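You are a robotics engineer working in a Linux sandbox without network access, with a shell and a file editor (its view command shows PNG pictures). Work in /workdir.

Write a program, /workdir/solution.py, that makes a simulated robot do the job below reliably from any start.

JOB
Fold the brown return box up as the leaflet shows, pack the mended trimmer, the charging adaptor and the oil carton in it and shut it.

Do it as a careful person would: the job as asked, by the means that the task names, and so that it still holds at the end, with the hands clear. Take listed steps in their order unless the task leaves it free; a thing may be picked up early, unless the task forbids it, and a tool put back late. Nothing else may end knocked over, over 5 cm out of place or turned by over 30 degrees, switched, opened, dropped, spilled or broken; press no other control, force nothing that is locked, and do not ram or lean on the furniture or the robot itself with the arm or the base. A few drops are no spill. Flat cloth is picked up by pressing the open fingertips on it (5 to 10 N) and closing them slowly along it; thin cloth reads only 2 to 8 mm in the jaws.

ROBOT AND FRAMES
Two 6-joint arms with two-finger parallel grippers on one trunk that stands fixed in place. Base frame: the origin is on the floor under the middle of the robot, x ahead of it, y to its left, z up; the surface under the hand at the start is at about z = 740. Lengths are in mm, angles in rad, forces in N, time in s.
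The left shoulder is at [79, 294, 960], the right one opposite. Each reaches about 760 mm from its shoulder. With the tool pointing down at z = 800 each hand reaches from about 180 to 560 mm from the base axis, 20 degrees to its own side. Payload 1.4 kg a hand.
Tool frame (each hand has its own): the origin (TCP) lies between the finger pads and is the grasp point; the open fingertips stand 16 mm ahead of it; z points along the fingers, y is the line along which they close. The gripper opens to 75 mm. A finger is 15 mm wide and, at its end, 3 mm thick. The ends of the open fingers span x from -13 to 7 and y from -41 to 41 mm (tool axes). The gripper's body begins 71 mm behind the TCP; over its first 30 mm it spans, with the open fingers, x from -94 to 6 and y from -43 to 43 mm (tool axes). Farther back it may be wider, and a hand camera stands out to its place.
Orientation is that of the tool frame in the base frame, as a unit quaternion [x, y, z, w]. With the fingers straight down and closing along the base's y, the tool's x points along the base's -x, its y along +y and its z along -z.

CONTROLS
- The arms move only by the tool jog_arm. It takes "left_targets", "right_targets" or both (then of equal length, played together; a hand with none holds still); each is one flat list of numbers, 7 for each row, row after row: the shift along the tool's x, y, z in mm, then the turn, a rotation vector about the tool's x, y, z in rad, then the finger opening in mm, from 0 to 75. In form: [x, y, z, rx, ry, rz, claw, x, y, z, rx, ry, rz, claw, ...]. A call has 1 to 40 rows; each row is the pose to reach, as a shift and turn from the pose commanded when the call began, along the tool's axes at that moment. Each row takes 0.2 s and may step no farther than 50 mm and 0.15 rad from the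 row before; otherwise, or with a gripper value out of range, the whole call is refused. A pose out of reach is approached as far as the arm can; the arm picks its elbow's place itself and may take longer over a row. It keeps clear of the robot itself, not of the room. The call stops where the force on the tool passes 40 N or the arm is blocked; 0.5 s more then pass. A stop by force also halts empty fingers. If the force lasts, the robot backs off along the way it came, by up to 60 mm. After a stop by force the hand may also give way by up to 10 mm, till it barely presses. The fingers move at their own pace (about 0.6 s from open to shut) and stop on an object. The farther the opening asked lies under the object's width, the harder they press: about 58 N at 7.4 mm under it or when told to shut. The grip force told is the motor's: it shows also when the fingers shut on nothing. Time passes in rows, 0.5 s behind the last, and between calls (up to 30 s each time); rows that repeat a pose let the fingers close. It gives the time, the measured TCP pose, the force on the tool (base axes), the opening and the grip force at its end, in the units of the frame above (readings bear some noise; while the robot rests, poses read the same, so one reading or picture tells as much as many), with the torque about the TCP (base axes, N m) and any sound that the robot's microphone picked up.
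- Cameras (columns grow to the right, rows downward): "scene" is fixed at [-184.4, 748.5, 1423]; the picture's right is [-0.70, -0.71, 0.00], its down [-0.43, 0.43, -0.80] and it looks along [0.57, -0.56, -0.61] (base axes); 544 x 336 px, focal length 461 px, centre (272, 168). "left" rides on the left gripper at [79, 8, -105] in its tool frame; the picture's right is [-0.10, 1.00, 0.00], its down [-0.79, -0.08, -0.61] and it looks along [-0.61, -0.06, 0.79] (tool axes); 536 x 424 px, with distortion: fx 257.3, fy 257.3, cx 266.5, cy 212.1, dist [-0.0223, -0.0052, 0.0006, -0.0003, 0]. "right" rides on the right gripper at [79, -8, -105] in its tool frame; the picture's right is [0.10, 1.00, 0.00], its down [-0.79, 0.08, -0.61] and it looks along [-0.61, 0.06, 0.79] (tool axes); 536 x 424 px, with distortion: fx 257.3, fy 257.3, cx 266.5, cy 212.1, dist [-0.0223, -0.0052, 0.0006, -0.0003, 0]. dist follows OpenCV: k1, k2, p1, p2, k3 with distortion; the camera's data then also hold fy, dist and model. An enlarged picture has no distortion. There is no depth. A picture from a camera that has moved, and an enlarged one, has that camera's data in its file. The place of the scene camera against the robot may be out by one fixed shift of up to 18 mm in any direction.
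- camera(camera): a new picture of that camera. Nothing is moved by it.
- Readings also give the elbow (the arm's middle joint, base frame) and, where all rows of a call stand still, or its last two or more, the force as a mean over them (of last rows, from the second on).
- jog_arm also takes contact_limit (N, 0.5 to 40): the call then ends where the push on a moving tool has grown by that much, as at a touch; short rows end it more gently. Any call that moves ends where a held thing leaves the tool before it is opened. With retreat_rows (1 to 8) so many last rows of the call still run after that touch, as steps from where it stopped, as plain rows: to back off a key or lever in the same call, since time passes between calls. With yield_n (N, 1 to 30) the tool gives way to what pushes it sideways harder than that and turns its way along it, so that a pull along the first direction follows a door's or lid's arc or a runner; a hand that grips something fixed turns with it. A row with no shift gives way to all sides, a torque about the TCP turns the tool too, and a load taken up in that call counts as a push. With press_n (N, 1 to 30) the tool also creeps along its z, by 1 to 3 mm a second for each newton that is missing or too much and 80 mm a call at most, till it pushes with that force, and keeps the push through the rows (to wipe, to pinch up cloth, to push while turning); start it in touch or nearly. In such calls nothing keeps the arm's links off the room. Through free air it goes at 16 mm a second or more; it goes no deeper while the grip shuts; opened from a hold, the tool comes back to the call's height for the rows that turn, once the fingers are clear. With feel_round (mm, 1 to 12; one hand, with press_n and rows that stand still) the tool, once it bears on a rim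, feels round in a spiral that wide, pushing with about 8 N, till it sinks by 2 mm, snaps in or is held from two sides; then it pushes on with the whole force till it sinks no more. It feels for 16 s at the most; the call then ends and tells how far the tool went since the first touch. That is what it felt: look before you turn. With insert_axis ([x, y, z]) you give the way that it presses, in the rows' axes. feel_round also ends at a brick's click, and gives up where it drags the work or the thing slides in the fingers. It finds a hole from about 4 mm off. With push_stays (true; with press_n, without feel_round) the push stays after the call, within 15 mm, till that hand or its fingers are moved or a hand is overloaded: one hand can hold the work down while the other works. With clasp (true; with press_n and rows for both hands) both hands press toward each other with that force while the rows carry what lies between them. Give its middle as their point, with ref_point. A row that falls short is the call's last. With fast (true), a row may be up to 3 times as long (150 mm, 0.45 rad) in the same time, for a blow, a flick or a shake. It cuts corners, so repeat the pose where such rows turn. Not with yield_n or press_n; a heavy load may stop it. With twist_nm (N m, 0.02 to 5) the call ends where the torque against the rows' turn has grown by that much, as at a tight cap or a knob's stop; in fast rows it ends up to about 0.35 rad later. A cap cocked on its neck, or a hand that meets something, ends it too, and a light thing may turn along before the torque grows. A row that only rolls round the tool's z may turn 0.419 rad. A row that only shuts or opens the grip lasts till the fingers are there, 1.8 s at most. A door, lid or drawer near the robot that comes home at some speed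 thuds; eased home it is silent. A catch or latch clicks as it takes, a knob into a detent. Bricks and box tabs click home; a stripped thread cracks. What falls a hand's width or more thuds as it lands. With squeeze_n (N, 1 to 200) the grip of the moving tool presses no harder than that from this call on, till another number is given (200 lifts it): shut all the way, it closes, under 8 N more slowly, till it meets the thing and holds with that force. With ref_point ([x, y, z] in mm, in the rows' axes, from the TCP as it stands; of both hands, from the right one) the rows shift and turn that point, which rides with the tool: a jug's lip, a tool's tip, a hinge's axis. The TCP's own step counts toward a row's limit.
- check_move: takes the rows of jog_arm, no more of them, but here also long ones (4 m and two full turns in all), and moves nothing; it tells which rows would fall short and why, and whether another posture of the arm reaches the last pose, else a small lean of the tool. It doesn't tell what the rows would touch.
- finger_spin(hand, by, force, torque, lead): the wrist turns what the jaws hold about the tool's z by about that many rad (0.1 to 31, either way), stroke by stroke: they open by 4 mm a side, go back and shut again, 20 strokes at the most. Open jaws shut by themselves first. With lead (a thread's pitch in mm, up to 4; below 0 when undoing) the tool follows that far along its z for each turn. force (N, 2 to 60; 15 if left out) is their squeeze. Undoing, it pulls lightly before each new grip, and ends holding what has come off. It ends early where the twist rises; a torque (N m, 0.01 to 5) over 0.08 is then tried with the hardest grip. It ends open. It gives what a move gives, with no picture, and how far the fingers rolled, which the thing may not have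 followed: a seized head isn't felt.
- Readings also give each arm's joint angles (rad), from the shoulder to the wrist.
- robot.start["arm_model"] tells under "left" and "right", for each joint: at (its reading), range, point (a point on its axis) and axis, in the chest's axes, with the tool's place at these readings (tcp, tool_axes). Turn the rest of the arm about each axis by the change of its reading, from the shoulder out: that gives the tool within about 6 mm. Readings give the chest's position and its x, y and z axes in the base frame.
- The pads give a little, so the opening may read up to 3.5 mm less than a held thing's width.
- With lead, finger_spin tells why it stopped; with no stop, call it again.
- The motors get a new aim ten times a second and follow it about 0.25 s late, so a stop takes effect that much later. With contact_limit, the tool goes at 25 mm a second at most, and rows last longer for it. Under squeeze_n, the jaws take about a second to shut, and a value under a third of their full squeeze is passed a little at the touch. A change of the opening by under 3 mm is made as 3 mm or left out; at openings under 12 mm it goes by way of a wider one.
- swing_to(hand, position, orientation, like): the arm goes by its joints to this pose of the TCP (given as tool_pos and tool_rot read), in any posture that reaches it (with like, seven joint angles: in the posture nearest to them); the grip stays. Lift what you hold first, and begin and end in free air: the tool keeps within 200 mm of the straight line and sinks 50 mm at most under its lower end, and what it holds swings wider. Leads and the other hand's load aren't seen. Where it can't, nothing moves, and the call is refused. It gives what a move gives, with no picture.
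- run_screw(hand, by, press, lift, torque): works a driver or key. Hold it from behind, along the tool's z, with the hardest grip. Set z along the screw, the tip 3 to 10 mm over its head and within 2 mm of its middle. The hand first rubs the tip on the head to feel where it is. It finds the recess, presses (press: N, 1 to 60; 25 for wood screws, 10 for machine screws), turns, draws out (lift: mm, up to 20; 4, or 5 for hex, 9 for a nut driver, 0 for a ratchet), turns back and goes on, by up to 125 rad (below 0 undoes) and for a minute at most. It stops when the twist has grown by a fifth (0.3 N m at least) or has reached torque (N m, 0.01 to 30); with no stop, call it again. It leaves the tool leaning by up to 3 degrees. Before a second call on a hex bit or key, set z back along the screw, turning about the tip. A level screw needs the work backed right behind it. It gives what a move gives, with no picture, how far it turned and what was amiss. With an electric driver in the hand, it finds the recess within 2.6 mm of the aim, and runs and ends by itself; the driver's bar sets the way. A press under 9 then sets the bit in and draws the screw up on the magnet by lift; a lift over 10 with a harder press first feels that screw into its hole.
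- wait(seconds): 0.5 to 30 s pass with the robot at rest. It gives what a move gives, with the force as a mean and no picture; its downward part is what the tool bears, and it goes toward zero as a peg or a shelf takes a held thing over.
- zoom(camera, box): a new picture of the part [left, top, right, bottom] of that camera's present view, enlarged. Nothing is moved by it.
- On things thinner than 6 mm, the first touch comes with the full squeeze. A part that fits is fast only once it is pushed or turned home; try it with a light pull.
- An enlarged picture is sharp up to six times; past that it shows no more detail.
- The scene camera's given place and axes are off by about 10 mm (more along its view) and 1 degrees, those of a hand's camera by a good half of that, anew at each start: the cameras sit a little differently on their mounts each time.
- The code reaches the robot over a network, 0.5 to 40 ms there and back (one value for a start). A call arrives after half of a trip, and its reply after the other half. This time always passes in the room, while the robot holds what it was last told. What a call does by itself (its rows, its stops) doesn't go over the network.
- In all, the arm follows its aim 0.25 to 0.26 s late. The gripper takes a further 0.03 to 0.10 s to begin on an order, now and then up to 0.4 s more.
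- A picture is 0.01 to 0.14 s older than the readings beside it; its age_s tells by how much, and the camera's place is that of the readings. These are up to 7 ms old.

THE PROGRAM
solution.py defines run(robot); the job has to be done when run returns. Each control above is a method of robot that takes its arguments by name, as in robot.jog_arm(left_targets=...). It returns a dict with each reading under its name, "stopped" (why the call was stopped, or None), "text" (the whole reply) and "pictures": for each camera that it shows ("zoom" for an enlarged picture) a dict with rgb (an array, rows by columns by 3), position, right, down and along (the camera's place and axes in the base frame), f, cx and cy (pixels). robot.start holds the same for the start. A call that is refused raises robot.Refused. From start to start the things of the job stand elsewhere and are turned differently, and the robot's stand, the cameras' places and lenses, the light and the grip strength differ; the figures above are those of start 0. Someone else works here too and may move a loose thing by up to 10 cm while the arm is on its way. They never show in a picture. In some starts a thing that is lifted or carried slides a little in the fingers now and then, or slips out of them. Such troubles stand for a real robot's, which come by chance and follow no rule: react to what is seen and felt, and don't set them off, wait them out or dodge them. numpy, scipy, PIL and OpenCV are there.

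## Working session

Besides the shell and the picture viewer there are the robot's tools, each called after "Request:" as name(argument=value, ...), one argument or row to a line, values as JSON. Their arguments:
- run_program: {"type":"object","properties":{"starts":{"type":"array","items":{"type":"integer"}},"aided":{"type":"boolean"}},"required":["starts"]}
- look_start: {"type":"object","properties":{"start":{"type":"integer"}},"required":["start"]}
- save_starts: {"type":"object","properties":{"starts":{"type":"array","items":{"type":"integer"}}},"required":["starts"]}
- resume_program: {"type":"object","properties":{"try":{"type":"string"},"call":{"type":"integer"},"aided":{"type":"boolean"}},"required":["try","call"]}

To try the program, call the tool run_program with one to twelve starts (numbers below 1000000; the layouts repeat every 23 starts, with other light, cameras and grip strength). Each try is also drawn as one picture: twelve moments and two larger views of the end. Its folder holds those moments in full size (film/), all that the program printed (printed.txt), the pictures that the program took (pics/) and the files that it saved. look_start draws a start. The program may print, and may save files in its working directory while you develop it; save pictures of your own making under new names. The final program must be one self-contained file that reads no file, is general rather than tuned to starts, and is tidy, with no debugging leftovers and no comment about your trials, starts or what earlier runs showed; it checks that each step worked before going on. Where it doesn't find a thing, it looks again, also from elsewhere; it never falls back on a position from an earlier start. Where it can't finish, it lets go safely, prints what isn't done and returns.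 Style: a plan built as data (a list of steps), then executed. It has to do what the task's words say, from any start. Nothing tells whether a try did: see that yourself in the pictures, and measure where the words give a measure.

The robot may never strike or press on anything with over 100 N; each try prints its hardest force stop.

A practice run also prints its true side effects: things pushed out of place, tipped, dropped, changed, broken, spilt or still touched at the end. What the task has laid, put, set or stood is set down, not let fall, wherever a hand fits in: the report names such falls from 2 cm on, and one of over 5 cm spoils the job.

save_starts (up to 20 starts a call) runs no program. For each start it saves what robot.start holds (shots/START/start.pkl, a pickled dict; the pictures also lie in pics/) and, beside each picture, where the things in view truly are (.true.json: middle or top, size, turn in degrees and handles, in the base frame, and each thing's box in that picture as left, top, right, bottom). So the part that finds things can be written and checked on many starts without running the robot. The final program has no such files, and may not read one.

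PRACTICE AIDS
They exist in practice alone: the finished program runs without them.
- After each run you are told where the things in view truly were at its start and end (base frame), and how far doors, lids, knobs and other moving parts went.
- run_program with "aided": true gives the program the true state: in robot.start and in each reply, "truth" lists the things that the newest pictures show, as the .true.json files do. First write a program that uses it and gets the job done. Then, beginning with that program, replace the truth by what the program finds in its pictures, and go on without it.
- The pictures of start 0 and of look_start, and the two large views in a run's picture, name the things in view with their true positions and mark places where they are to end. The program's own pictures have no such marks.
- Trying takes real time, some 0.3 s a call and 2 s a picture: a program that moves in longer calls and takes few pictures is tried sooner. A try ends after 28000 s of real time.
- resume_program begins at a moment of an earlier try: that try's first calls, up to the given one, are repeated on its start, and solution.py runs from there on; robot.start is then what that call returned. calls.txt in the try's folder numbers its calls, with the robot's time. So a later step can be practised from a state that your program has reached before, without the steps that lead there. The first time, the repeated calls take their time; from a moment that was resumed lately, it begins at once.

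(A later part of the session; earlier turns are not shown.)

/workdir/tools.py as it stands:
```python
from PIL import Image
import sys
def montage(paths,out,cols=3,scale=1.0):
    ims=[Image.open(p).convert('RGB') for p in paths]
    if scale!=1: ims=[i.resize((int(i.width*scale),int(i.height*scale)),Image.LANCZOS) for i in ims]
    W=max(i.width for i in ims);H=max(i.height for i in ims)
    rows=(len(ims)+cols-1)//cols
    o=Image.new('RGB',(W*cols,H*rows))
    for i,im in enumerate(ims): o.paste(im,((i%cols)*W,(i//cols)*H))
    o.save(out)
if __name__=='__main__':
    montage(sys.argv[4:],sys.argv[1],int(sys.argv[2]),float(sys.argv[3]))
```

View /workdir/tmp/m.png

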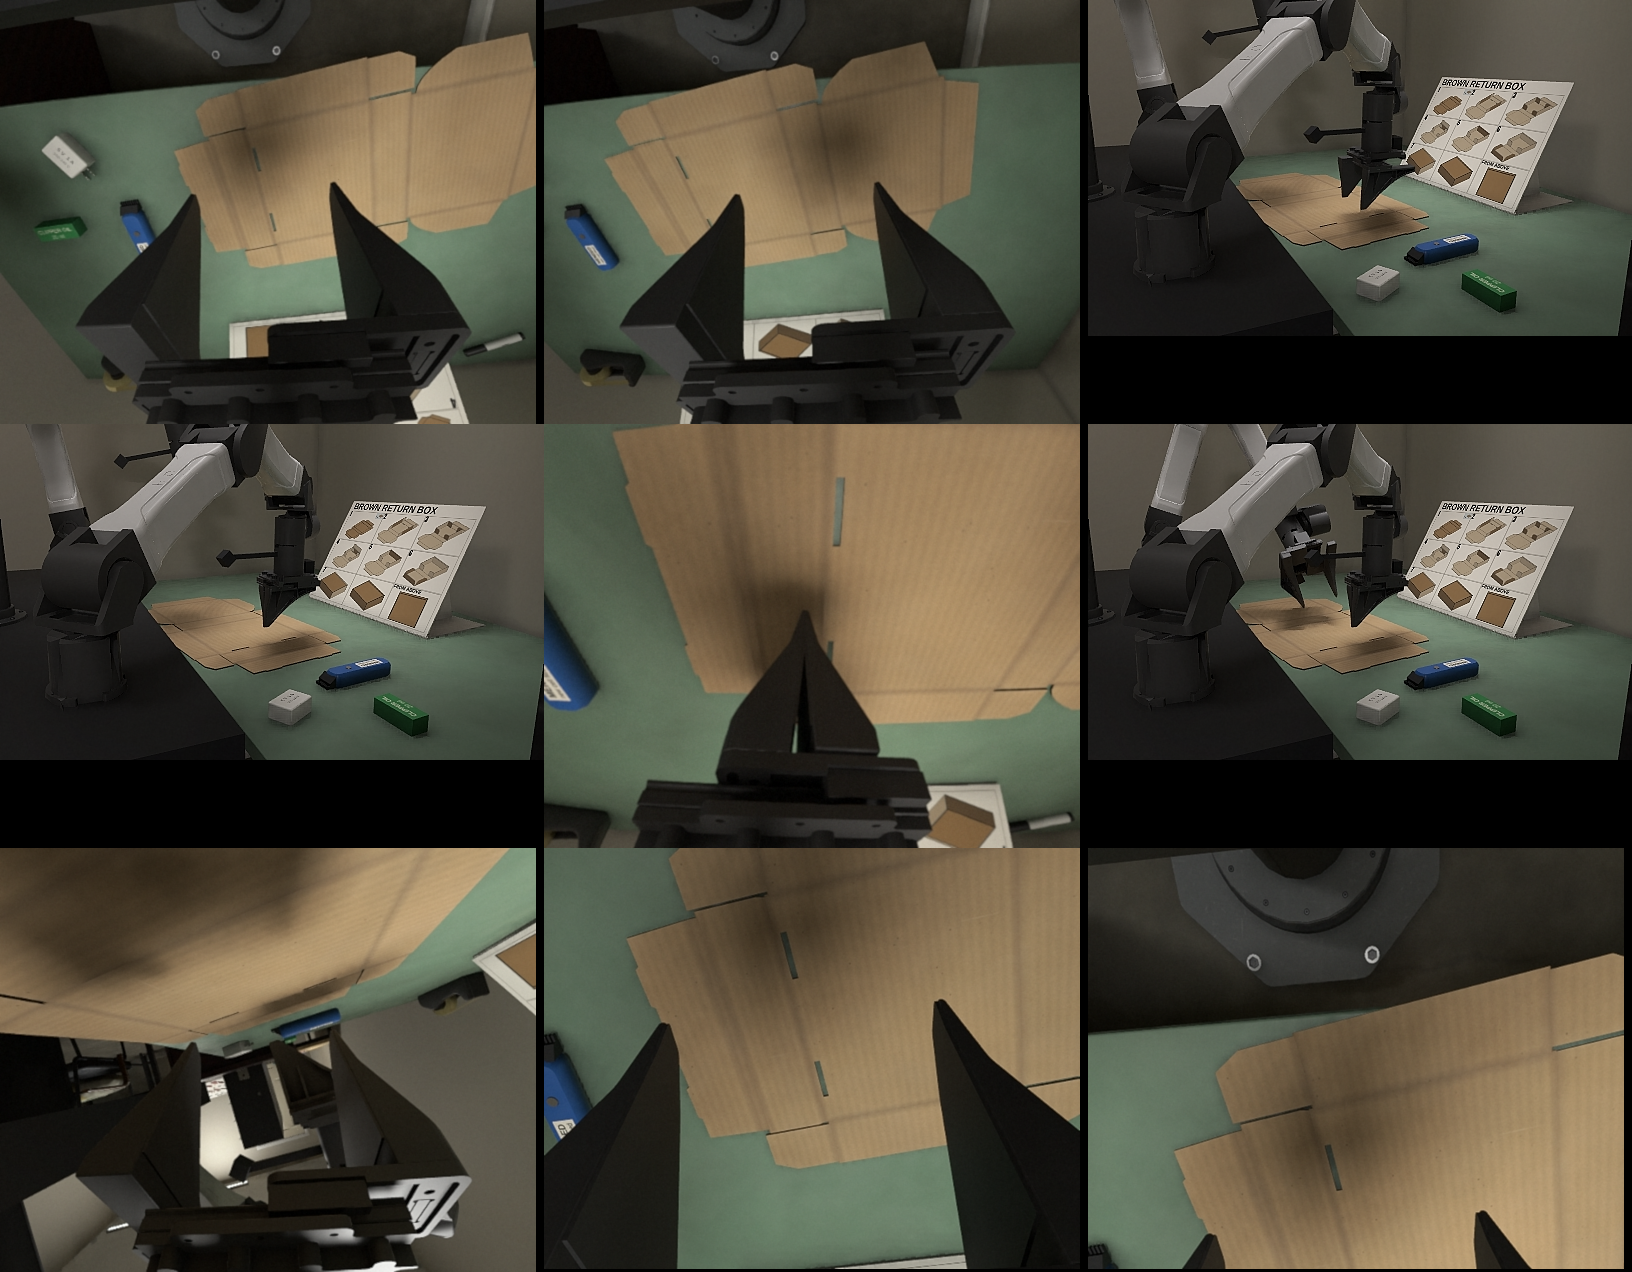

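```bash
cd /workdir; cat >> tools.py <<'E'
E
cat > vt.py <<'E'
import json, numpy as np, cv2
from PIL import Image
def load(p):
    d=json.load(open(p+'.json')); d={k:(np.array(v) if isinstance(v,list) else v) for k,v in d.items()}
    d['rgb']=np.array(Image.open(p+'.png').convert('RGB')); return d
def camT(p):
    T=np.eye(4); R=np.c_[p['right'],p['down'],p['along']]; u,s,vt=np.linalg.svd(R); T[:3,:3]=u@vt; T[:3,3]=p['position']; return T
def proj(p,X,T=None):
    T=camT(p) if T is None else T
    c=(X-T[:3,3])@T[:3,:3]; x=c[...,0]/c[...,2]; y=c[...,1]/c[...,2]
    if 'dist' in p:
        k1,k2,p1,p2,k3=p['dist']; r2=np.minimum(x*x+y*y,4); f=1+k1*r2+k2*r2*r2
        x,y=x*f+2*p1*x*y+p2*(r2+2*x*x),y*f+p1*(r2+2*y*y)+2*p2*x*y
    return np.stack([p['f']*x+p['cx'],p.get('fy',p['f'])*y+p['cy']],-1)
def rect(ps,B,T=None,s=2.5,ur=(-170,170),vr=(-210,360),z=2.5):
    v,u=np.meshgrid(np.arange(vr[0],vr[1],1/s),np.arange(ur[0],ur[1],1/s))
    X=np.stack([u,v,u*0+z],-1)@B[:3,:3].T+B[:3,3]
    out=np.zeros(u.shape+(3,),np.uint8)
    for p in ps:
        q=(proj(p,X,T)-0.5).astype(np.float32); h,w=p['rgb'].shape[:2]
        im=cv2.remap(p['rgb'],q[...,0],q[...,1],cv2.INTER_CUBIC)
        m=(q[...,0]>2)&(q[...,0]<w-3)&(q[...,1]>2)&(q[...,1]<h-3); out[m]=im[m]
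    return out
E
python3 - <<'E'
from vt import *
d='runs/004_start4/pics/'
ps=[load(d+'010_left')]+[load(d+f'{i:03d}_zoom') for i in range(11,17)]
a=np.radians(8.4);B=np.eye(4);B[:2,:2]=[[np.cos(a),-np.sin(a)],[np.sin(a),np.cos(a)]];B[:3,3]=[388,132,740]
o=rect(ps,B,ur=(-190,190),vr=(-230,380))
Image.fromarray(o).save('tmp/r.png')
print({k:v for k,v in ps[1].items() if k!='rgb'})
E
```

```text
{'position': array([ 222.9,  258.9, 1104.8]), 'right': array([ 0.0965,  0.9951, -0.0183]), 'down': array([ 0.8562, -0.0737,  0.5112]), 'along': array([ 0.5075, -0.065 , -0.8593]), 'f': 476.5, 'cx': 530.6, 'cy': 421.2, 'age_s': 0.027}
```

View /workdir/tmp/r.png

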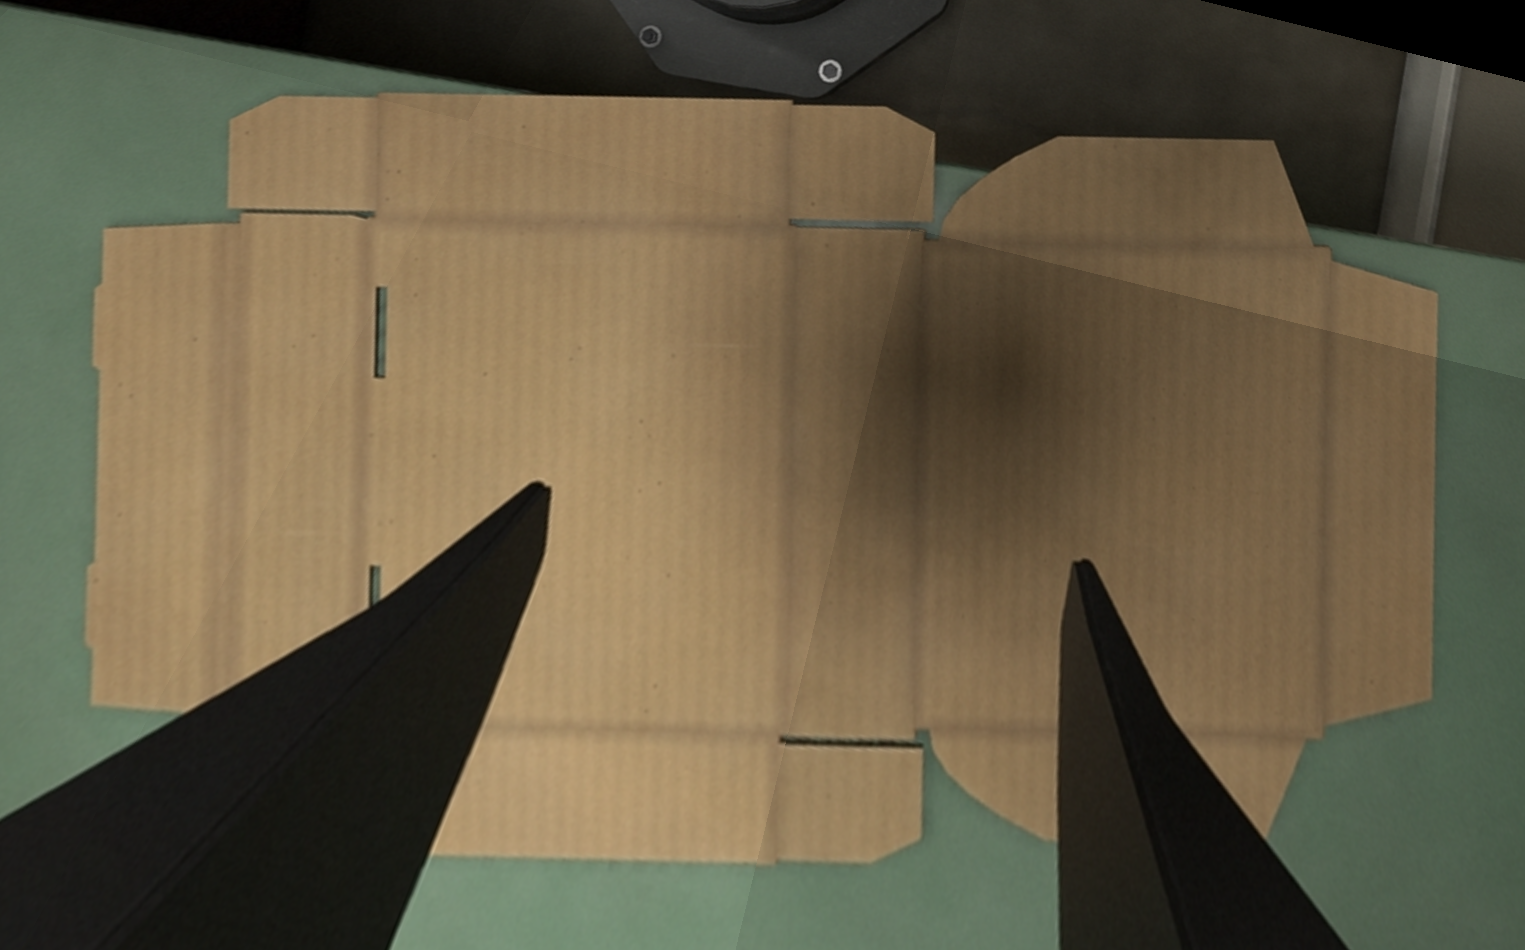

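```bash
cd /workdir; python3 - <<'E'
from vt import *
tiles=[]
for s in range(23):
    d=f'shots/{s}/pics/000_'
    sc=0.3
    y,x=np.meshgrid(np.arange(750,-600,-1/sc),np.arange(950,0,-1/sc))
    X=np.stack([x,y,x*0+740],-1)
    out=np.zeros(x.shape+(3,),np.float32)
    for c in ['scene','right','left']:
        p=load(d+c); q=proj(p,X).astype(np.float32); h,w=p['rgb'].shape[:2]
        im=cv2.remap(p['rgb'],q[...,0],q[...,1],cv2.INTER_LINEAR).astype(np.float32)
        T=camT(p); cc=(X-T[:3,3])@T[:3,:3]
        m=(q[...,0]>2)&(q[...,0]<w-3)&(q[...,1]>2)&(q[...,1]<(h-3 if c=='scene' else 300))&(cc[...,2]>0)&(np.abs(cc[...,0]/cc[...,2])<1.3)&(np.abs(cc[...,1]/cc[...,2])<1.3)
        im*=90/im[m].mean()
        m&=im.sum(-1)>out.sum(-1)
        out[m]=im[m]
    out=np.clip(out,0,255).astype(np.uint8)
    P=lambda x,y:(int((750-y)*sc),int((950-x)*sc))
    for xx in range(100,900,100): cv2.line(out,P(xx,750),P(xx,730),(255,255,0),1); cv2.line(out,P(xx,10),P(xx,-10),(255,255,0),1)
    for yy in (300,-300): cv2.circle(out,P(60,yy),int(535*sc),(255,0,0),1); cv2.circle(out,P(60,yy),3,(255,0,0),-1)
    cv2.putText(out,str(s),(10,25),0,0.8,(255,255,255),2)
    tiles.append(out)
tiles.append(tiles[0]*0)
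Image.fromarray(np.vstack([np.hstack(tiles[i*4:i*4+4]) for i in range(6)])).save('tmp/r.png')
E
```

```text
(no output)
```

View /workdir/tmp/r.png

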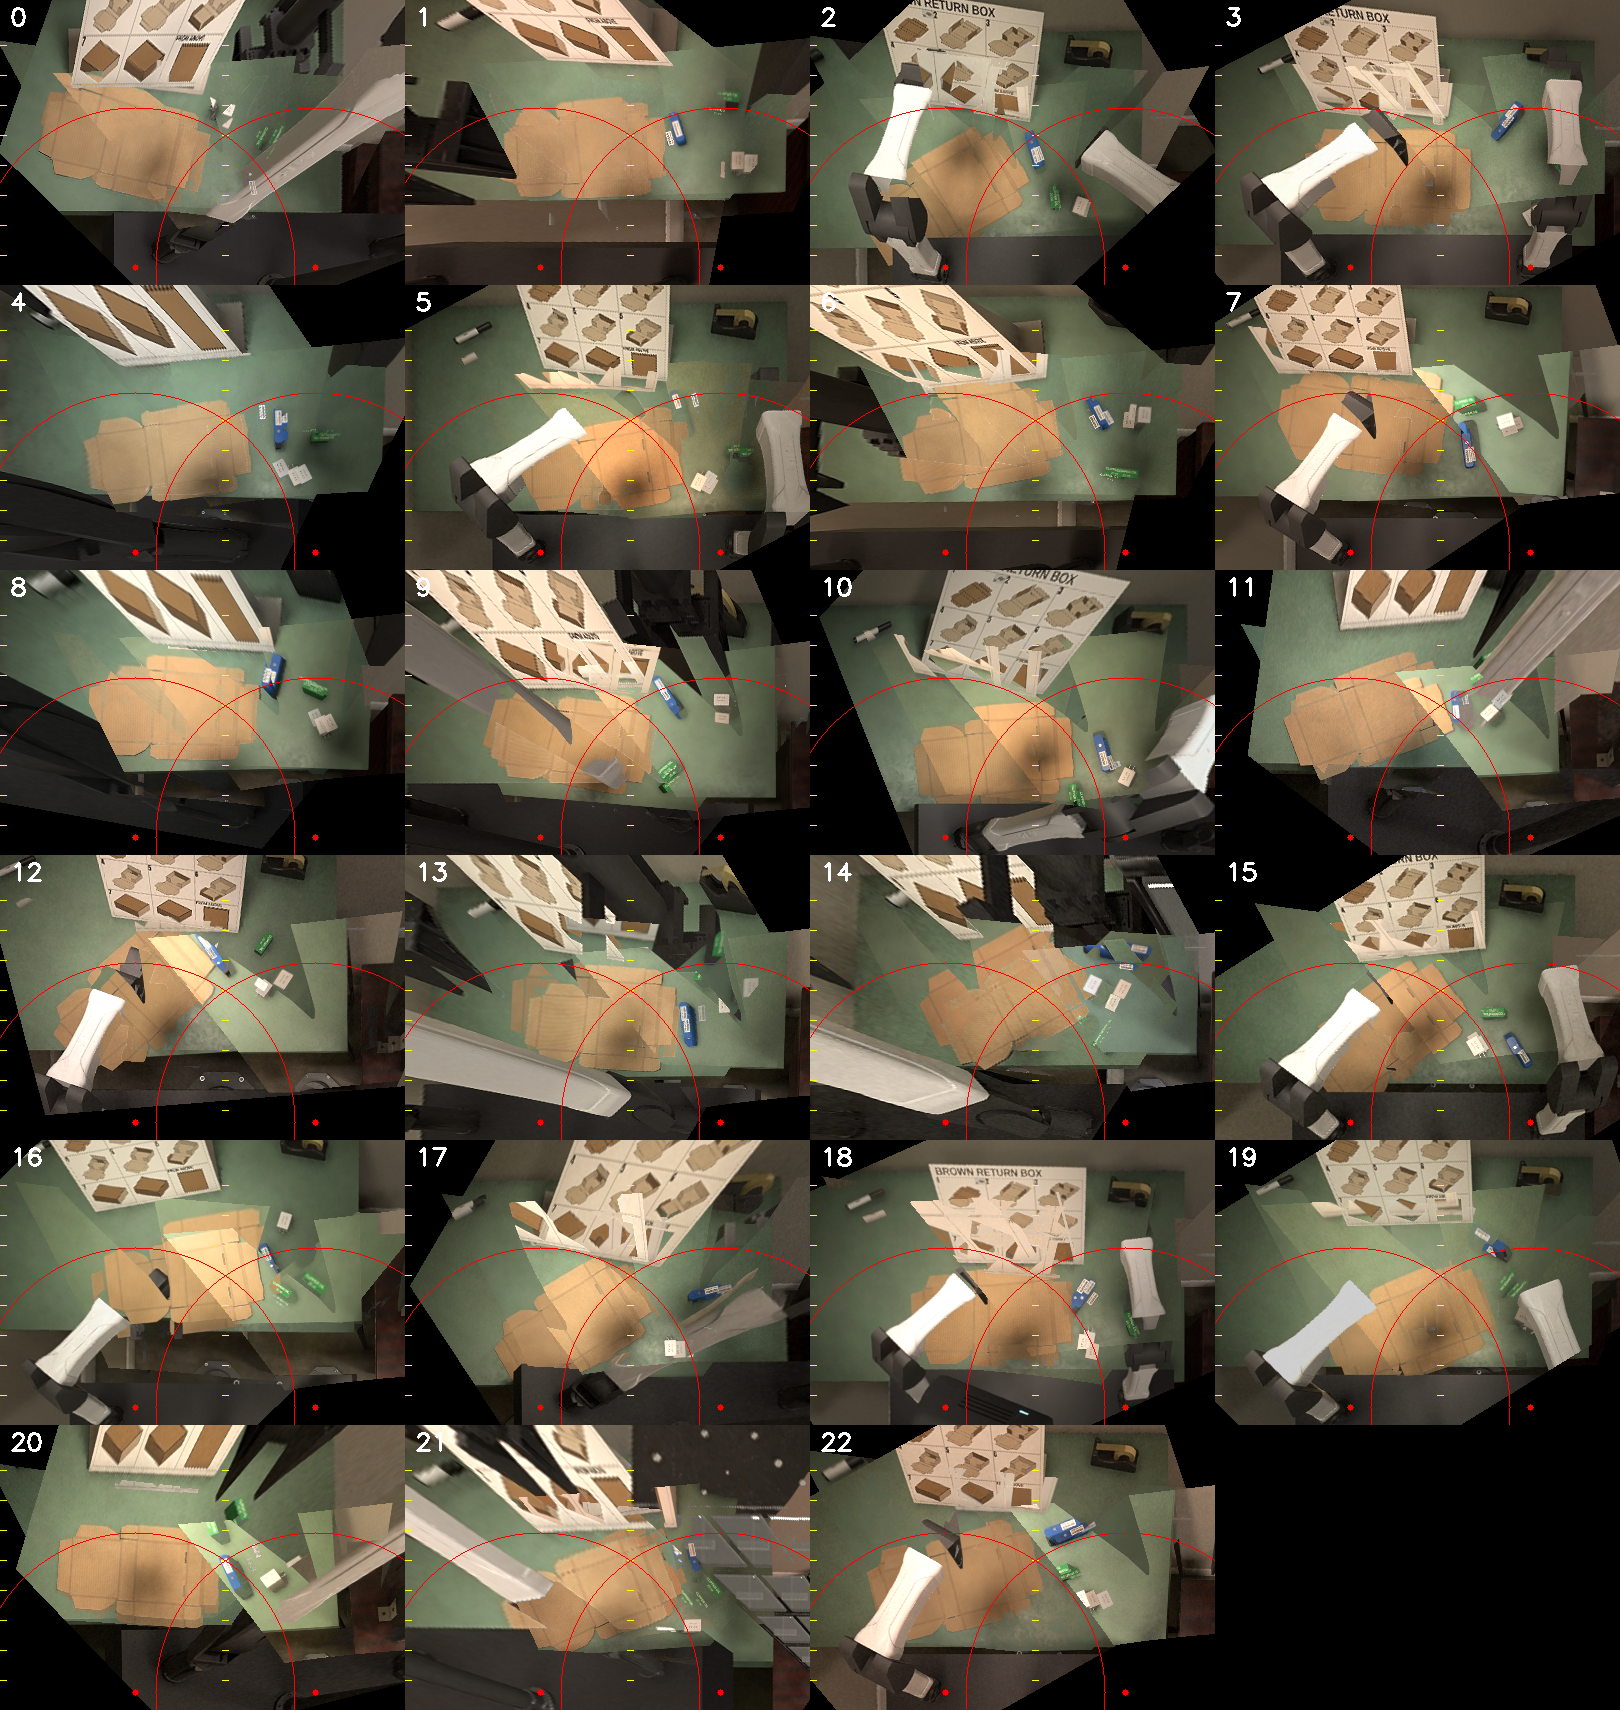

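```bash
cd /workdir; cat > dev/kin.py <<'E'
import numpy as np
from scipy.spatial.transform import Rotation as Rot
def unit(v):
    v=np.asarray(v,float); return v/np.linalg.norm(v)
def pose(p,R):
    T=np.eye(4);T[:3,:3]=R;T[:3,3]=p;return T
def rv(v): return Rot.from_rotvec(v).as_matrix()
def rz(d): return rv([0,0,np.radians(d)])
def ry(d): return rv([0,np.radians(d),0])
def rx(d): return rv([np.radians(d),0,0])
def inv(T):
    return pose(-T[:3,:3].T@T[:3,3],T[:3,:3].T)
DOWN=np.diag([-1.,1,-1])
UP=np.array([0,0,1.])
BASE={'left':np.array([60.,300,960]),'right':np.array([60.,-300,960])}
LO=np.array([-2.58,-1.536,0.035,-1.536,0.035,-2.059]);HI=np.array([2.58,2.059,3.054,1.536,3.107,2.059])
def ik(h,T):
    """returns q (yaw ccw, shoulder, elbow, pitch, yaw5, roll), stretch margin mm, points"""
    R=T[:3,:3]; W=T[:3,3]+R@[-44,0,-166.3]-BASE[h]
    a=np.arctan2(W[1],W[0]); er=np.array([np.cos(a),np.sin(a),0]); n=np.array([-er[1],er[0],0])
    z=R[:,2]; zp=z-n*(z@n); l4=unit(zp)
    P=W-74*l4; r=P@er-20; hgt=P[2]; d=np.hypot(r,hgt)
    L1,L2=264.,252.3
    c=np.clip((L1*L1+d*d-L2*L2)/(2*L1*d),-1,1)
    up=np.arctan2(hgt,r)+np.arccos(c)
    E=np.array([L1*np.cos(up),L1*np.sin(up)])
    fa=np.arctan2(hgt-E[1],r-E[0])-0.2402
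    p4=np.arctan2(l4[2],l4@er)
    if p4>np.pi/2: p4-=2*np.pi
    q2=np.pi/2-up; q3=up-fa; q4=fa-p4
    q5=np.pi/2+np.arcsin(np.clip(z@n,-1,1))
    ax5=np.cross(l4,n)*-1
    x0=ax5*np.sign(ax5@np.cross(n,l4))
    q6=np.arctan2(np.cross(x0,R[:,0])@z,x0@R[:,0])
    pts=dict(E=BASE[h]+er*(20+E[0])+UP*E[1],P=BASE[h]+P,W=BASE[h]+W,ax5=x0)
    return np.array([a,q2,q3,q4,q5,q6]),L1+L2-d,pts
def margin(h,T):
    q,m,_=ik(h,T)
    return min(np.degrees(np.min(np.minimum(q-LO,HI-q)[[0,1,3,4,5]])),m)
E
python3 - <<'E'
import sys; sys.path.insert(0,'/workdir/dev')
from kin import *
import pickle
np.set_printoptions(precision=3,suppress=True)
for s in [0,7,12]:
    d=pickle.load(open(f'/workdir/shots/{s}/start.pkl','rb'))
    for h in ['left','right']:
        T=pose(d[h+'_tool_pos'],Rot.from_quat(d[h+'_tool_rot']).as_matrix())
        q,m,p=ik(h,T); print(q,m,p['E'],d[h+'_joint angles'],d[h+'_elbow'])
T=pose([288.7, 61.3, 992.4],Rot.from_quat([0.001, 0.998, -0.001, -0.058]).as_matrix());print(ik('left',T)[0],[0.686, 0.44, 0.0, 1.262, 1.529, 1.496, 0.682])
E
```

```text
[-0.291  0.246  1.655  1.237  1.574 -0.287] 123.88491376824231 [ 140.813  275.784 1216.034] [0.291, 0.248, 0.0, 1.655, 1.237, 1.574, 0.288] [141.1, 275.9, 1216.1]
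[0.55  0.291 1.521 1.322 1.576 0.55 ] 102.25424643265842 [ 141.514 -249.981 1212.933] [0.552, 0.291, 0.0, 1.52, 1.323, 1.566, 0.55] [141.2, -250.0, 1212.8]
[-0.546  0.276  1.496  1.366  1.566 -0.542] 98.39908675274893 [ 138.636  252.231 1213.99 ] [0.546, 0.278, 0.0, 1.494, 1.368, 1.566, 0.543] [138.9, 252.0, 1214.1]
[-0.56   0.436  1.411  1.285  1.556 -0.56 ] 85.89184706511656 [ 171.396 -369.864 1199.302] [-0.559, 0.436, 0.0, 1.41, 1.286, 1.588, -0.559] [170.8, -370.0, 1198.9]
[-0.309  0.278  1.619  1.245  1.581 -0.309] 117.88643222612376 [ 148.1    271.869 1213.855] [0.309, 0.279, 0.0, 1.618, 1.246, 1.581, 0.309] [149.0, 272.0, 1213.9]
[-0.464  0.091  1.672  1.376  1.558 -0.464] 126.69527803995851 [  99.397 -319.724 1222.901] [-0.463, 0.091, 0.0, 1.674, 1.375, 1.583, -0.464] [99.1, -319.9, 1222.9]
[-0.685  0.44   1.262  1.528  1.496 -0.68 ] [0.686, 0.44, 0.0, 1.262, 1.529, 1.496, 0.682]
```

```bash
cd /workdir; cat > dev/rig.py <<'E'
from PIL import Image
np.set_printoptions(precision=1,suppress=True,linewidth=200)
def frame(z,y):
    z=unit(z); y=unit(np.asarray(y,float)-z*(z@y)); return np.c_[np.cross(y,z),y,z]
def at(p,R,off=(0,0,16)): return pose(np.asarray(p,float)-R@np.asarray(off,float),R)
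def shift(T,d): T=T.copy();T[:3,3]+=d;return T
class Rig:
    def __init__(s,robot):
        s.robot=robot; s.r=robot.start
        s.cmd={h:s.meas(h) for h in('left','right')}
        s.w={h:min(75,s.r[h+'_width']) for h in('left','right')}
        s.n=0; s.quiet=False
    def meas(s,h): return pose(s.r[h+'_tool_pos'],Rot.from_quat(s.r[h+'_tool_rot']).as_matrix())
    def go(s,left=None,right=None,lw=None,rw=None,step=40,astep=0.14,hold=0,**kw):
        tg={'left':left,'right':right};ww={'left':lw,'right':rw}
        hs=[h for h in tg if tg[h] is not None or ww[h] is not None]
        for h in hs:
            if tg[h] is None: tg[h]=s.cmd[h]
            if not isinstance(tg[h],list): tg[h]=[tg[h]]
            if ww[h] is not None: s.w[h]=ww[h]
        K=max(len(tg[h]) for h in hs)
        rows={h:[] for h in hs}
        for k in range(K):
            n=1;D={}
            for h in hs:
                A=s.cmd[h] if k==0 else tg[h][min(k-1,len(tg[h])-1)]
                d=inv(A)@tg[h][min(k,len(tg[h])-1)]
                D[h]=(A,d[:3,3],Rot.from_matrix(d[:3,:3]).as_rotvec())
                n=max(n,int(np.ceil(np.linalg.norm(D[h][1])/step-1e-6)),int(np.ceil(np.linalg.norm(D[h][2])/astep-1e-6)))
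            for h in hs:
                A,t,r=D[h]; rows[h]+=[A@pose(t*i/n,rv(r*i/n)) for i in range(1,n+1)]
        for h in hs:
            rows[h]+=[rows[h][-1]]*hold
            m=min(margin(h,T) for T in rows[h])
            if m<0: print('!! margin',h,m)
        N=len(rows[hs[0]])
        for i in range(0,N,40):
            a={}
            for h in hs:
                a[h+'_targets']=[]
                for T in rows[h][i:i+40]:
                    d=inv(s.cmd[h])@T
                    a[h+'_targets']+=[float(x) for x in np.r_[d[:3,3],Rot.from_matrix(d[:3,:3]).as_rotvec(),s.w[h]]]
            s.r=s.robot.jog_arm(**a,**kw); s.n+=1
            for h in hs: s.cmd[h]=rows[h][i:i+40][-1]
            bad=[l for l in s.r['text'].split('\n') if 'out of reach' in l or 'ound' in l]
            if not s.quiet:
              for h in hs:
                m=s.meas(h)
                print(s.n,h[0],'cmd',s.cmd[h][:3,3],'err',m[:3,3]-s.cmd[h][:3,3],np.degrees(Rot.from_matrix(m[:3,:3]@s.cmd[h][:3,:3].T).as_rotvec()),'F',np.array(s.r[h+'_contact_force']),'w',s.r[h+'_width'],s.r['stopped'] or '',*bad)
            if s.r['stopped'] or any('reach' in l for l in bad):
                for h in hs: s.cmd[h]=s.meas(h)
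                break
        return s.r
    def cam(s,c):
        s.n+=1; r=s.robot.camera(camera=c); s.tr(r); return r
    def tr(s,r):
        if 'truth' in r:
            t=r['truth']; t=t['things'] if isinstance(t,dict) else t
            s.T={x['name'].replace('brown return box','').strip():x for x in t}
            b=s.T.get('')
            print(s.n,'  box',b and (b['centre'],b['yaw'],b['tilt']),{''.join(w[0] for w in k.split())+('' if ' ' in k else 'id'):x['now'] for k,x in s.T.items() if 'now' in x and abs(x['now'])>0.6})
    def zoom(s,c,b):
        s.n+=1; r=s.robot.zoom(camera=c,box=b); return r
    def box(s):
        s.cam('scene'); b=s.T['']; return pose([b['centre'][0],b['centre'][1],740],rz(b['yaw']))
def P(B,u,v,z=0): return B[:3,:3]@[u,v,z]+B[:3,3]
E
cat > dev/e2.py <<'E'
def run(robot):
    g=Rig(robot)
    B=g.box()
    R=rz(-20)@DOWN
    p=P(B,0,20,3)
    g.go(left=at(p+[0,0,20],R),right=pose([330,-250,900],DOWN),hold=1)
    for d in (10,6,3,0,-2,-4,-6,-8,-11):
        g.go(left=at(p+[0,0,d],R),hold=2)
    g.cam('scene')
    g.go(left=at(p+[10,-60,-8],rz(-8)@R),step=10,hold=1)
    g.go(left=at(p+[10,-60,60],rz(-8)@R))
    B=g.box()
    # right holds, left scoops far side
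    g.go(left=at(P(B,60,150,100),rz(60)@DOWN),right=at(P(B,0,-50,30),rz(30)@DOWN),rw=0)
    g.go(right=at(P(B,0,-50,3-8),rz(30)@DOWN),step=10,hold=1)
    n=-B[:3,0];a=np.radians(12)
    R=frame(-UP*np.cos(a)+n*np.sin(a),n)
    off=(0,-37.5,16)
    print(np.degrees(ik('left',at(P(B,160,60,0),R,off))[0]),margin('left',at(P(B,160,60,0),R,off)))
    g.go(left=at(P(B,165,60,30),R,off),hold=1)
    g.cam('left')
    for d in (10,5,2,0,-2,-4):
        g.go(left=at(P(B,165,60,d),R,off),hold=2)
    g.cam('left')
    for u in (160,156,152,148,144):
        g.go(left=at(P(B,u,60,-2),R,off),hold=2)
    g.cam('left')
    for u,z in ((144,3),(144,8),(142,14),(138,22),(130,32)):
        g.go(left=at(P(B,u,60,z),R,off),hold=2)
        g.cam('left')
    g.cam('scene')
E
cat > b.sh <<'E'
#!/bin/bash
cd /workdir/dev; cat kin.py rig.py "$@" > ../solution.py
E
chmod +x b.sh; ./b.sh e2.py
```

```text
(no output)
```

Request:
run_program(
  starts=[4],
  aided=true,
)

```text
start 4: the program ran to its end; ended at 32 s after 43 calls; force stops 0; side effects: return box is still touched; picture: runs/005_start4/film.png
truly, at the start (base frame, mm): brown return box middle [388.0, 132.0, 741.0], turned 8.0 degrees; mended trimmer middle [464.0, -161.0, 752.0], turned -176.0 degrees; brown return box inside top [388.0, 134.0, 743.0], turned 8.0 degrees; charging adaptor middle [319.0, -219.0, 752.0], turned 29.0 degrees; oil carton middle [435.0, -299.0, 752.0], turned 94.0 degrees; brown return box left side middle [262.0, 113.0, 741.0], turned to 0.0 degrees (shut 90.0, open 0.0); brown return box left front ear middle [279.0, 2.0, 741.0], turned to -0.0 degrees (shut 90.0, open 0.0); brown return box inner wall middle [413.0, -36.0, 741.0], turned to -0.0 degrees (shut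 90.0, open 0.0); brown return box front wall middle [405.0, 21.0, 741.0], turned to -0.0 degrees (shut 90.0, open 0.0); brown return box wall top middle [409.0, -8.0, 741.0], turned to -0.0 degrees (shut 90.0, open 0.0); brown return box left back ear middle [246.0, 224.0, 741.0], turned to 0.0 degrees (shut 90.0, open 0.0); brown return box back wall middle [372.0, 243.0, 741.0], turned to -0.0 degrees (shut 90.0, open 0.0); brown return box right side middle [514.0, 151.0, 741.0], turned to 0.0 degrees (shut 90.0, open 0.0); brown return box right front ear middle [530.0, 39.0, 741.0], turned to -0.0 degrees (shut 90.0, open 0.0); brown return box left lid wing middle [240.0, 335.0, 741.0], turned to 0.0 degrees (shut 90.0, open 0.0); brown return box lid middle [356.0, 349.0, 741.0], turned to 0.0 degrees (shut 90.0, open 0.0)
truly, at the end (base frame, mm): brown return box middle [390.0, 107.0, 741.0], turned 8.0 degrees; mended trimmer middle [464.0, -161.0, 752.0], turned -176.0 degrees; brown return box inside top [389.0, 109.0, 743.0], turned 8.0 degrees; charging adaptor middle [319.0, -219.0, 752.0], turned 29.0 degrees; oil carton middle [435.0, -299.0, 752.0], turned 94.0 degrees; brown return box front wall middle [406.0, -4.0, 741.0], turned to 0.0 degrees (shut 90.0, open 0.0); brown return box wall top middle [410.0, -33.0, 742.0], turned to -0.0 degrees (shut 90.0, open 0.0); brown return box right back ear middle [499.0, 236.0, 742.0], turned to 0.1 degrees (shut 90.0, open 0.0); brown return box inner wall middle [414.0, -61.0, 742.0], turned to -0.0 degrees (shut 90.0, open 0.0); brown return box back wall middle [374.0, 218.0, 742.0], turned to 0.3 degrees (shut 90.0, open 0.0); brown return box right side middle [516.0, 125.0, 742.0], turned to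 0.0 degrees (shut 90.0, open 0.0); brown return box right front ear middle [532.0, 14.0, 742.0], turned to 0.0 degrees (shut 90.0, open 0.0); brown return box left side middle [264.0, 89.0, 742.0], turned to 0.1 degrees (shut 90.0, open 0.0); brown return box right lid wing middle [473.0, 344.0, 742.0], turned to 0.0 degrees (shut 90.0, open 0.0); brown return box left front ear middle [280.0, -23.0, 742.0], turned to 0.0 degrees (shut 90.0, open 0.0); brown return box lid middle [358.0, 324.0, 742.0], turned to -0.4 degrees (shut 90.0, open 0.0)
truly, parts that move: brown return box left side turns from 90 (shut) to 0 (open) degrees: 0 at the start, 0 to 0.1 on the way, 0.1 at the end; brown return box left front ear turns from 90 (shut) to 0 (open) degrees: -0 at the start, -0 to -0 on the way, 0 at the end; brown return box inner wall turns from 90 (shut) to 0 (open) degrees: -0 at the start, -0 to -0 on the way, -0 at the end; brown return box front wall turns from 90 (shut) to 0 (open) degrees: -0 at the start, -0 to -0 on the way, 0 at the end; brown return box wall top turns from 90 (shut) to 0 (open) degrees: -0 at the start, -0 to -0 on the way, -0 at the end; brown return box left back ear turns from 90 (shut) to 0 (open) degrees: 0 at the start, 0 to 0 on the way, 0 at the end; brown return box back wall turns from 90 (shut) to 0 (open) degrees: -0 at the start, -0 to 0.3 on the way, 0.3 at the end; brown return box right side turns from 90 (shut) to 0 (open) degrees: 0 at the start, 0 to 0 on the way, 0 at the end
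m would meet the other arm; short by 32.0 mm and 0.14 rad)
28 l cmd [503.1 183.5 761.4] err [-41.3  51.1  70.7] [ -1.4  -7.7 -22.8] F [-1.5 -0.2  0. ] w 74.9  left hand out of reach, approached as far as the arm can: row 1 (row 1: the arm would meet the other arm; short by 33.0 mm and 0.14 rad)
29 l cmd [499.1 182.9 761.4] err [-37.2  51.7  70.7] [ -1.4  -7.7 -22.8] F [-2.3 -0.4  0.3] w 74.9  left hand out of reach, approached as far as the arm can: row 1 (row 1: the arm would meet the other arm; short by 32.0 mm and 0.14 rad)
30 l cmd [495.2 182.4 761.4] err [-33.3  52.2  70.7] [ -1.4  -7.7 -22.8] F [-2.4 -1.   0.3] w 74.9  left hand out of reach, approached as far as the arm can: row 1 (row 1: the arm would meet the other arm; short by 31.0 mm and 0.14 rad)
31 l cmd [491.2 181.8 761.4] err [-29.3  52.8  70.7] [ -1.4  -7.7 -22.8] F [-1.7  0.2 -0.1] w 74.9  left hand out of reach, approached as far as the arm can: row 1 (row 1: the arm would meet the other arm; short by 31.0 mm and 0.14 rad)
32   box ([390.0, 107.0, 741.0], 8.0, 0) {}
33 l cmd [491.2 181.8 766.4] err [-29.3  52.8  65.7] [ -1.4  -7.7 -22.8] F [-1.5  0.7 -0.1] w 74.9  left hand out of reach, approached as far as the arm can: row 1 (row 1: the arm would meet the other arm; short by 29.0 mm and 0.14 rad)
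34   box ([390.0, 107.0, 741.0], 8.0, 0) {}
35 l cmd [491.2 181.8 771.4] err [-29.3  52.7  60.7] [ -1.4  -7.7 -22.8] F [-1.7  0.2  0.2] w 74.9  left hand out of reach, approached as far as the arm can: row 1 (row 1: the arm would meet the other arm; short by 29.0 mm and 0.14 rad)
36   box ([390.0, 107.0, 741.0], 8.0, 0) {}
37 l cmd [489.2 181.5 777.4] err [-27.3  53.   54.8] [ -1.4  -7.7 -22.8] F [-0.6  0.8  0.3] w 74.9  left hand out of reach, approached as far as the arm can: row 1 (row 1: the arm would meet the other arm; short by 27.0 mm and 0.14 rad)
38   box ([390.0, 107.0, 741.0], 8.0, 0) {}
39 l cmd [485.3 181.  785.4] err [-23.4  53.5  46.8] [ -1.4  -7.7 -22.8] F [-1.4  0.2 -0.2] w 74.9  left hand out of reach, approached as far as the arm can: row 1 (row 1: the arm would meet the other arm; short by 25.0 mm and 0.14 rad)
40   box ([390.0, 107.0, 741.0], 8.0, 0) {}
41 l cmd [477.4 179.9 795.4] err [-15.4  54.6  36.8] [ -1.4  -7.7 -22.8] F [-1.  -0.5 -0.5] w 74.9  left hand out of reach, approached as far as the arm can: row 1 (row 1: the arm would meet the other arm; short by 23.0 mm and 0.14 rad)
42   box ([390.0, 107.0, 741.0], 8.0, 0) {}
43   box ([390.0, 107.0, 741.0], 8.0, 0) {}
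```

```bash
cd /workdir; head -32 runs/005_start4/printed.txt | cut -c1-260
```

```text
1   box ([388.0, 132.0, 741.0], 8.0, 0) {}
2 l cmd [385.2 151.8 779. ] err [-2.1  0.9  1.1] [0.3 0.4 0.3] F [-1.7  0.3  0.7] w 74.9 
2 r cmd [ 330. -250.  900.] err [-0.8  1.9 -0.9] [ 0.   0.3 -0.1] F [0.6 0.7 0.6] w 74.9 
3 l cmd [385.2 151.8 769. ] err [-0.  -0.2  2. ] [0.2 0.1 0.3] F [-0.5  0.2  0.7] w 74.9 
4 l cmd [385.2 151.8 765. ] err [ 0.6 -0.7  2.8] [ 0.2 -0.   0.3] F [-0.5 -0.3 -0.1] w 74.9 
5 l cmd [385.2 151.8 762. ] err [ 0.6 -0.9  3. ] [0.2 0.1 0.2] F [-0.4 -0.7  0.6] w 74.9 
6 l cmd [385.2 151.8 759. ] err [-0.1 -0.2  2. ] [0.2 0.1 0.3] F [1.1 0.1 0.5] w 74.9 
7 l cmd [385.2 151.8 757. ] err [-0.9 -0.1  2.3] [0.3 0.2 0.3] F [-0.7 -0.4  0.6] w 74.9 
8 l cmd [385.2 151.8 755. ] err [-0.8 -0.1  4.1] [0.3 0.2 0.3] F [-0.3  0.5  1.7] w 74.9 
9 l cmd [385.2 151.8 753. ] err [-0.8 -0.1  5.9] [0.3 0.2 0.3] F [-1.  -0.5  3.1] w 74.9 
10 l cmd [385.2 151.8 751. ] err [-0.9 -0.4  7.8] [0.3 0.2 0.2] F [-1.2 -0.6  3.7] w 74.9 
11 l cmd [385.2 151.8 748. ] err [-0.8 -0.3 10.5] [0.3 0.2 0.3] F [-1.1  0.4  6.6] w 74.9 
12   box ([388.0, 132.0, 741.0], 8.0, 0) {}
13 l cmd [395.2  91.8 751. ] err [-1.7  8.8  9.2] [1.5 0.7 0.1] F [3.3 0.2 3.1] w 74.9 
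14 l cmd [395.2  91.8 819. ] err [ 1.4  3.1 -2.2] [ 0.8 -0.3 -0.1] F [-0.5  1.6 -1.1] w 74.9 
15   box ([390.0, 107.0, 742.0], 8.0, 0) {}
!! margin right -1.5188164853026365
16 l cmd [428.5 263.9 856. ] err [ 1.1 -0.3 -2.2] [ 0.3  0.  -0.4] F [ 4.2 -0.8 -0.1] w 74.9 
16 r cmd [397.   57.5 786. ] err [-0.5 -0.5  4.6] [ 0.4 -0.1 -0.6] F [-2.4 -2.7  0.8] w 0.0 
!! margin right -0.4713606675968549
17 r cmd [397.   57.5 751. ] err [ 0.8  1.2 11.7] [ 0.4 -0.2 -0.5] F [0.6 1.3 3.3] w 0.0 
[  -8.1   63.2   59.2   69.2   86.7 -105.8] 12.212374652408304
18 l cmd [512.  184.7 793.4] err [-50.3  50.   38.7] [ -1.4  -7.7 -22.8] F [-2.2 -0.8  0.2] w 74.9  left hand out of reach, approached as far as the arm can: row 3 (row 3: the arm would meet the other arm; short by 26.0 mm and 0.14 rad)
19   box ([390.0, 107.0, 741.0], 8.0, 0) {}
20 l cmd [512.  184.7 773.4] err [-50.3  50.   58.7] [ -1.4  -7.7 -22.8] F [-2.3 -0.5  0.5] w 74.9  left hand out of reach, approached as far as the arm can: row 1 (row 1: the arm would meet the other arm; short by 31.0 mm and 0.14 rad)
21 l cmd [512.  184.7 768.4] err [-50.3  50.   63.7] [ -1.4  -7.7 -22.8] F [-1.7  1.4  0.1] w 74.9  left hand out of reach, approached as far as the arm can: row 1 (row 1: the arm would meet the other arm; short by 31.0 mm and 0.14 rad)
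22 l cmd [512.  184.7 765.4] err [-50.3  50.   66.7] [ -1.4  -7.7 -22.8] F [-1.6 -0.2  0.4] w 74.9  left hand out of reach, approached as far as the arm can: row 1 (row 1: the arm would meet the other arm; short by 32.0 mm and 0.14 rad)
23 l cmd [512.  184.7 763.4] err [-50.2  49.9  68.7] [ -1.4  -7.7 -22.8] F [-1.4  0.2  0.4] w 74.9  left hand out of reach, approached as far as the arm can: row 1 (row 1: the arm would meet the other arm; short by 34.0 mm and 0.14 rad)
24 l cmd [512.  184.7 761.4] err [-50.2  49.9  70.7] [ -1.4  -7.7 -22.8] F [-1.8  0.  -1.1] w 74.9  left hand out of reach, approached as far as the arm can: row 1 (row 1: the arm would meet the other arm; short by 33.0 mm and 0.14 rad)
25 l cmd [512.  184.7 759.4] err [-50.2  49.9  72.7] [ -1.4  -7.7 -22.8] F [-1.8 -0.1  0.9] w 74.9  left hand out of reach, approached as far as the arm can: row 1 (row 1: the arm would meet the other arm; short by 34.0 mm and 0.14 rad)
26   box ([390.0, 107.0, 741.0], 8.0, 0) {}
27 l cmd [507.1 184.  761.4] err [-45.3  50.6  70.7] [ -1.4  -7.7 -22.8] F [-2.   0.4 -0.3] w 74.9  left hand out of reach, approached as far as the arm can: row 1 (row 1: the arm would meet the other arm; short by 32.0 mm and 0.14 rad)
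```

View /workdir/runs/005_start4/film/11_32s.png

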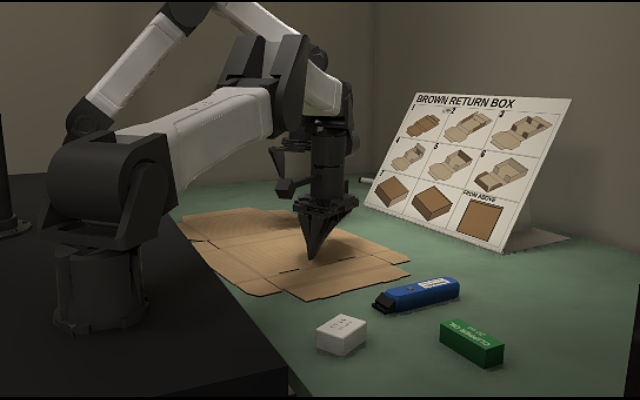

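```bash
cd /workdir; cat >> dev/rig.py <<'E'
def zat(g,c,X,half=50):
    p=g.robot.start['pictures']['scene'] if c=='scene' else g.cam(c)['pictures'][c]
    d=np.asarray(X)-p['position']; z=d@p['along']; x=p['f']*(d@p['right'])/z+p['cx']; y=p['f']*(d@p['down'])/z+p['cy']
    H,W=p['rgb'].shape[:2]; hh=half*H/W
    x=np.clip(x,half,W-half);y=np.clip(y,hh,H-hh)
    r=g.zoom(c,[int(x-half),int(y-hh),int(x+half),int(y+hh)]); g.tr(r); return r
E
cat > dev/e3.py <<'E'
def run(robot):
    g=Rig(robot)
    B=g.box()
    n=-B[:3,0]
    def T(u,z,deg,w):
        a=np.radians(deg)
        R=frame(-UP*np.cos(a)-n*np.sin(a),-n)
        return at(P(B,u,0,z),R,(0,-w/2,16))
    X=P(B,120,0,25)
    print(np.degrees(ik('left',T(86,0,0,75))[0]))
    g.go(left=T(86,30,-2,75),right=pose([330,-400,1000],DOWN),hold=1)
    g.go(left=T(86,-12,-2,75),step=10,hold=1)
    zat(g,'scene',X);g.cam('left')
    g.go(left=T(92,-12,-2,60),lw=60,hold=2)
    zat(g,'scene',X);g.cam('left')
    g.go(left=T(93,-12,6,56),lw=56,hold=2)
    zat(g,'scene',X)
    g.go(left=T(94,-12,15,52),lw=52,hold=2)
    zat(g,'scene',X)
    g.go(left=T(95,-12,22,46),lw=46,hold=2)
    zat(g,'scene',X)
    g.go(left=T(97,-12,15,36),lw=36,hold=2)
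    zat(g,'scene',X)
    g.go(left=T(98,-12,5,20),lw=20,hold=2)
    zat(g,'scene',X)
    g.go(left=T(99,-12,0,5),lw=5,hold=2)
    zat(g,'scene',X);g.cam('left')
    g.go(left=T(99,-12,0,75),lw=75,hold=4)
    zat(g,'scene',X)
    robot.wait(seconds=10)
    zat(g,'scene',X)
E
./b.sh e3.py
cat > v.sh <<'E'
#!/bin/bash
# usage: v.sh [pattern] [cols] [scale] [first] [count]: montage of newest run's pictures
cd /workdir; d=${D:-$(ls -d runs/* | sort | tail -1)}
python3 tools.py tmp/m.png ${2:-3} ${3:-1} $(ls $d/pics/*.png | grep -v '/000_' | grep -E "${1:-.}" | tail -n +${4:-1} | head -${5:-12})
ls $d/pics/*.png | grep -v '/000_' | grep -E "${1:-.}" | tail -n +${4:-1} | head -${5:-12} | xargs -n1 basename | tr '\n' ' '
E
cat > p.sh <<'E'
#!/bin/bash
cd /workdir; d=${D:-$(ls -d runs/* | sort | tail -1)}; cut -c1-${1:-220} $d/printed.txt
E
chmod +x v.sh p.sh
```

```text
(no output)
```

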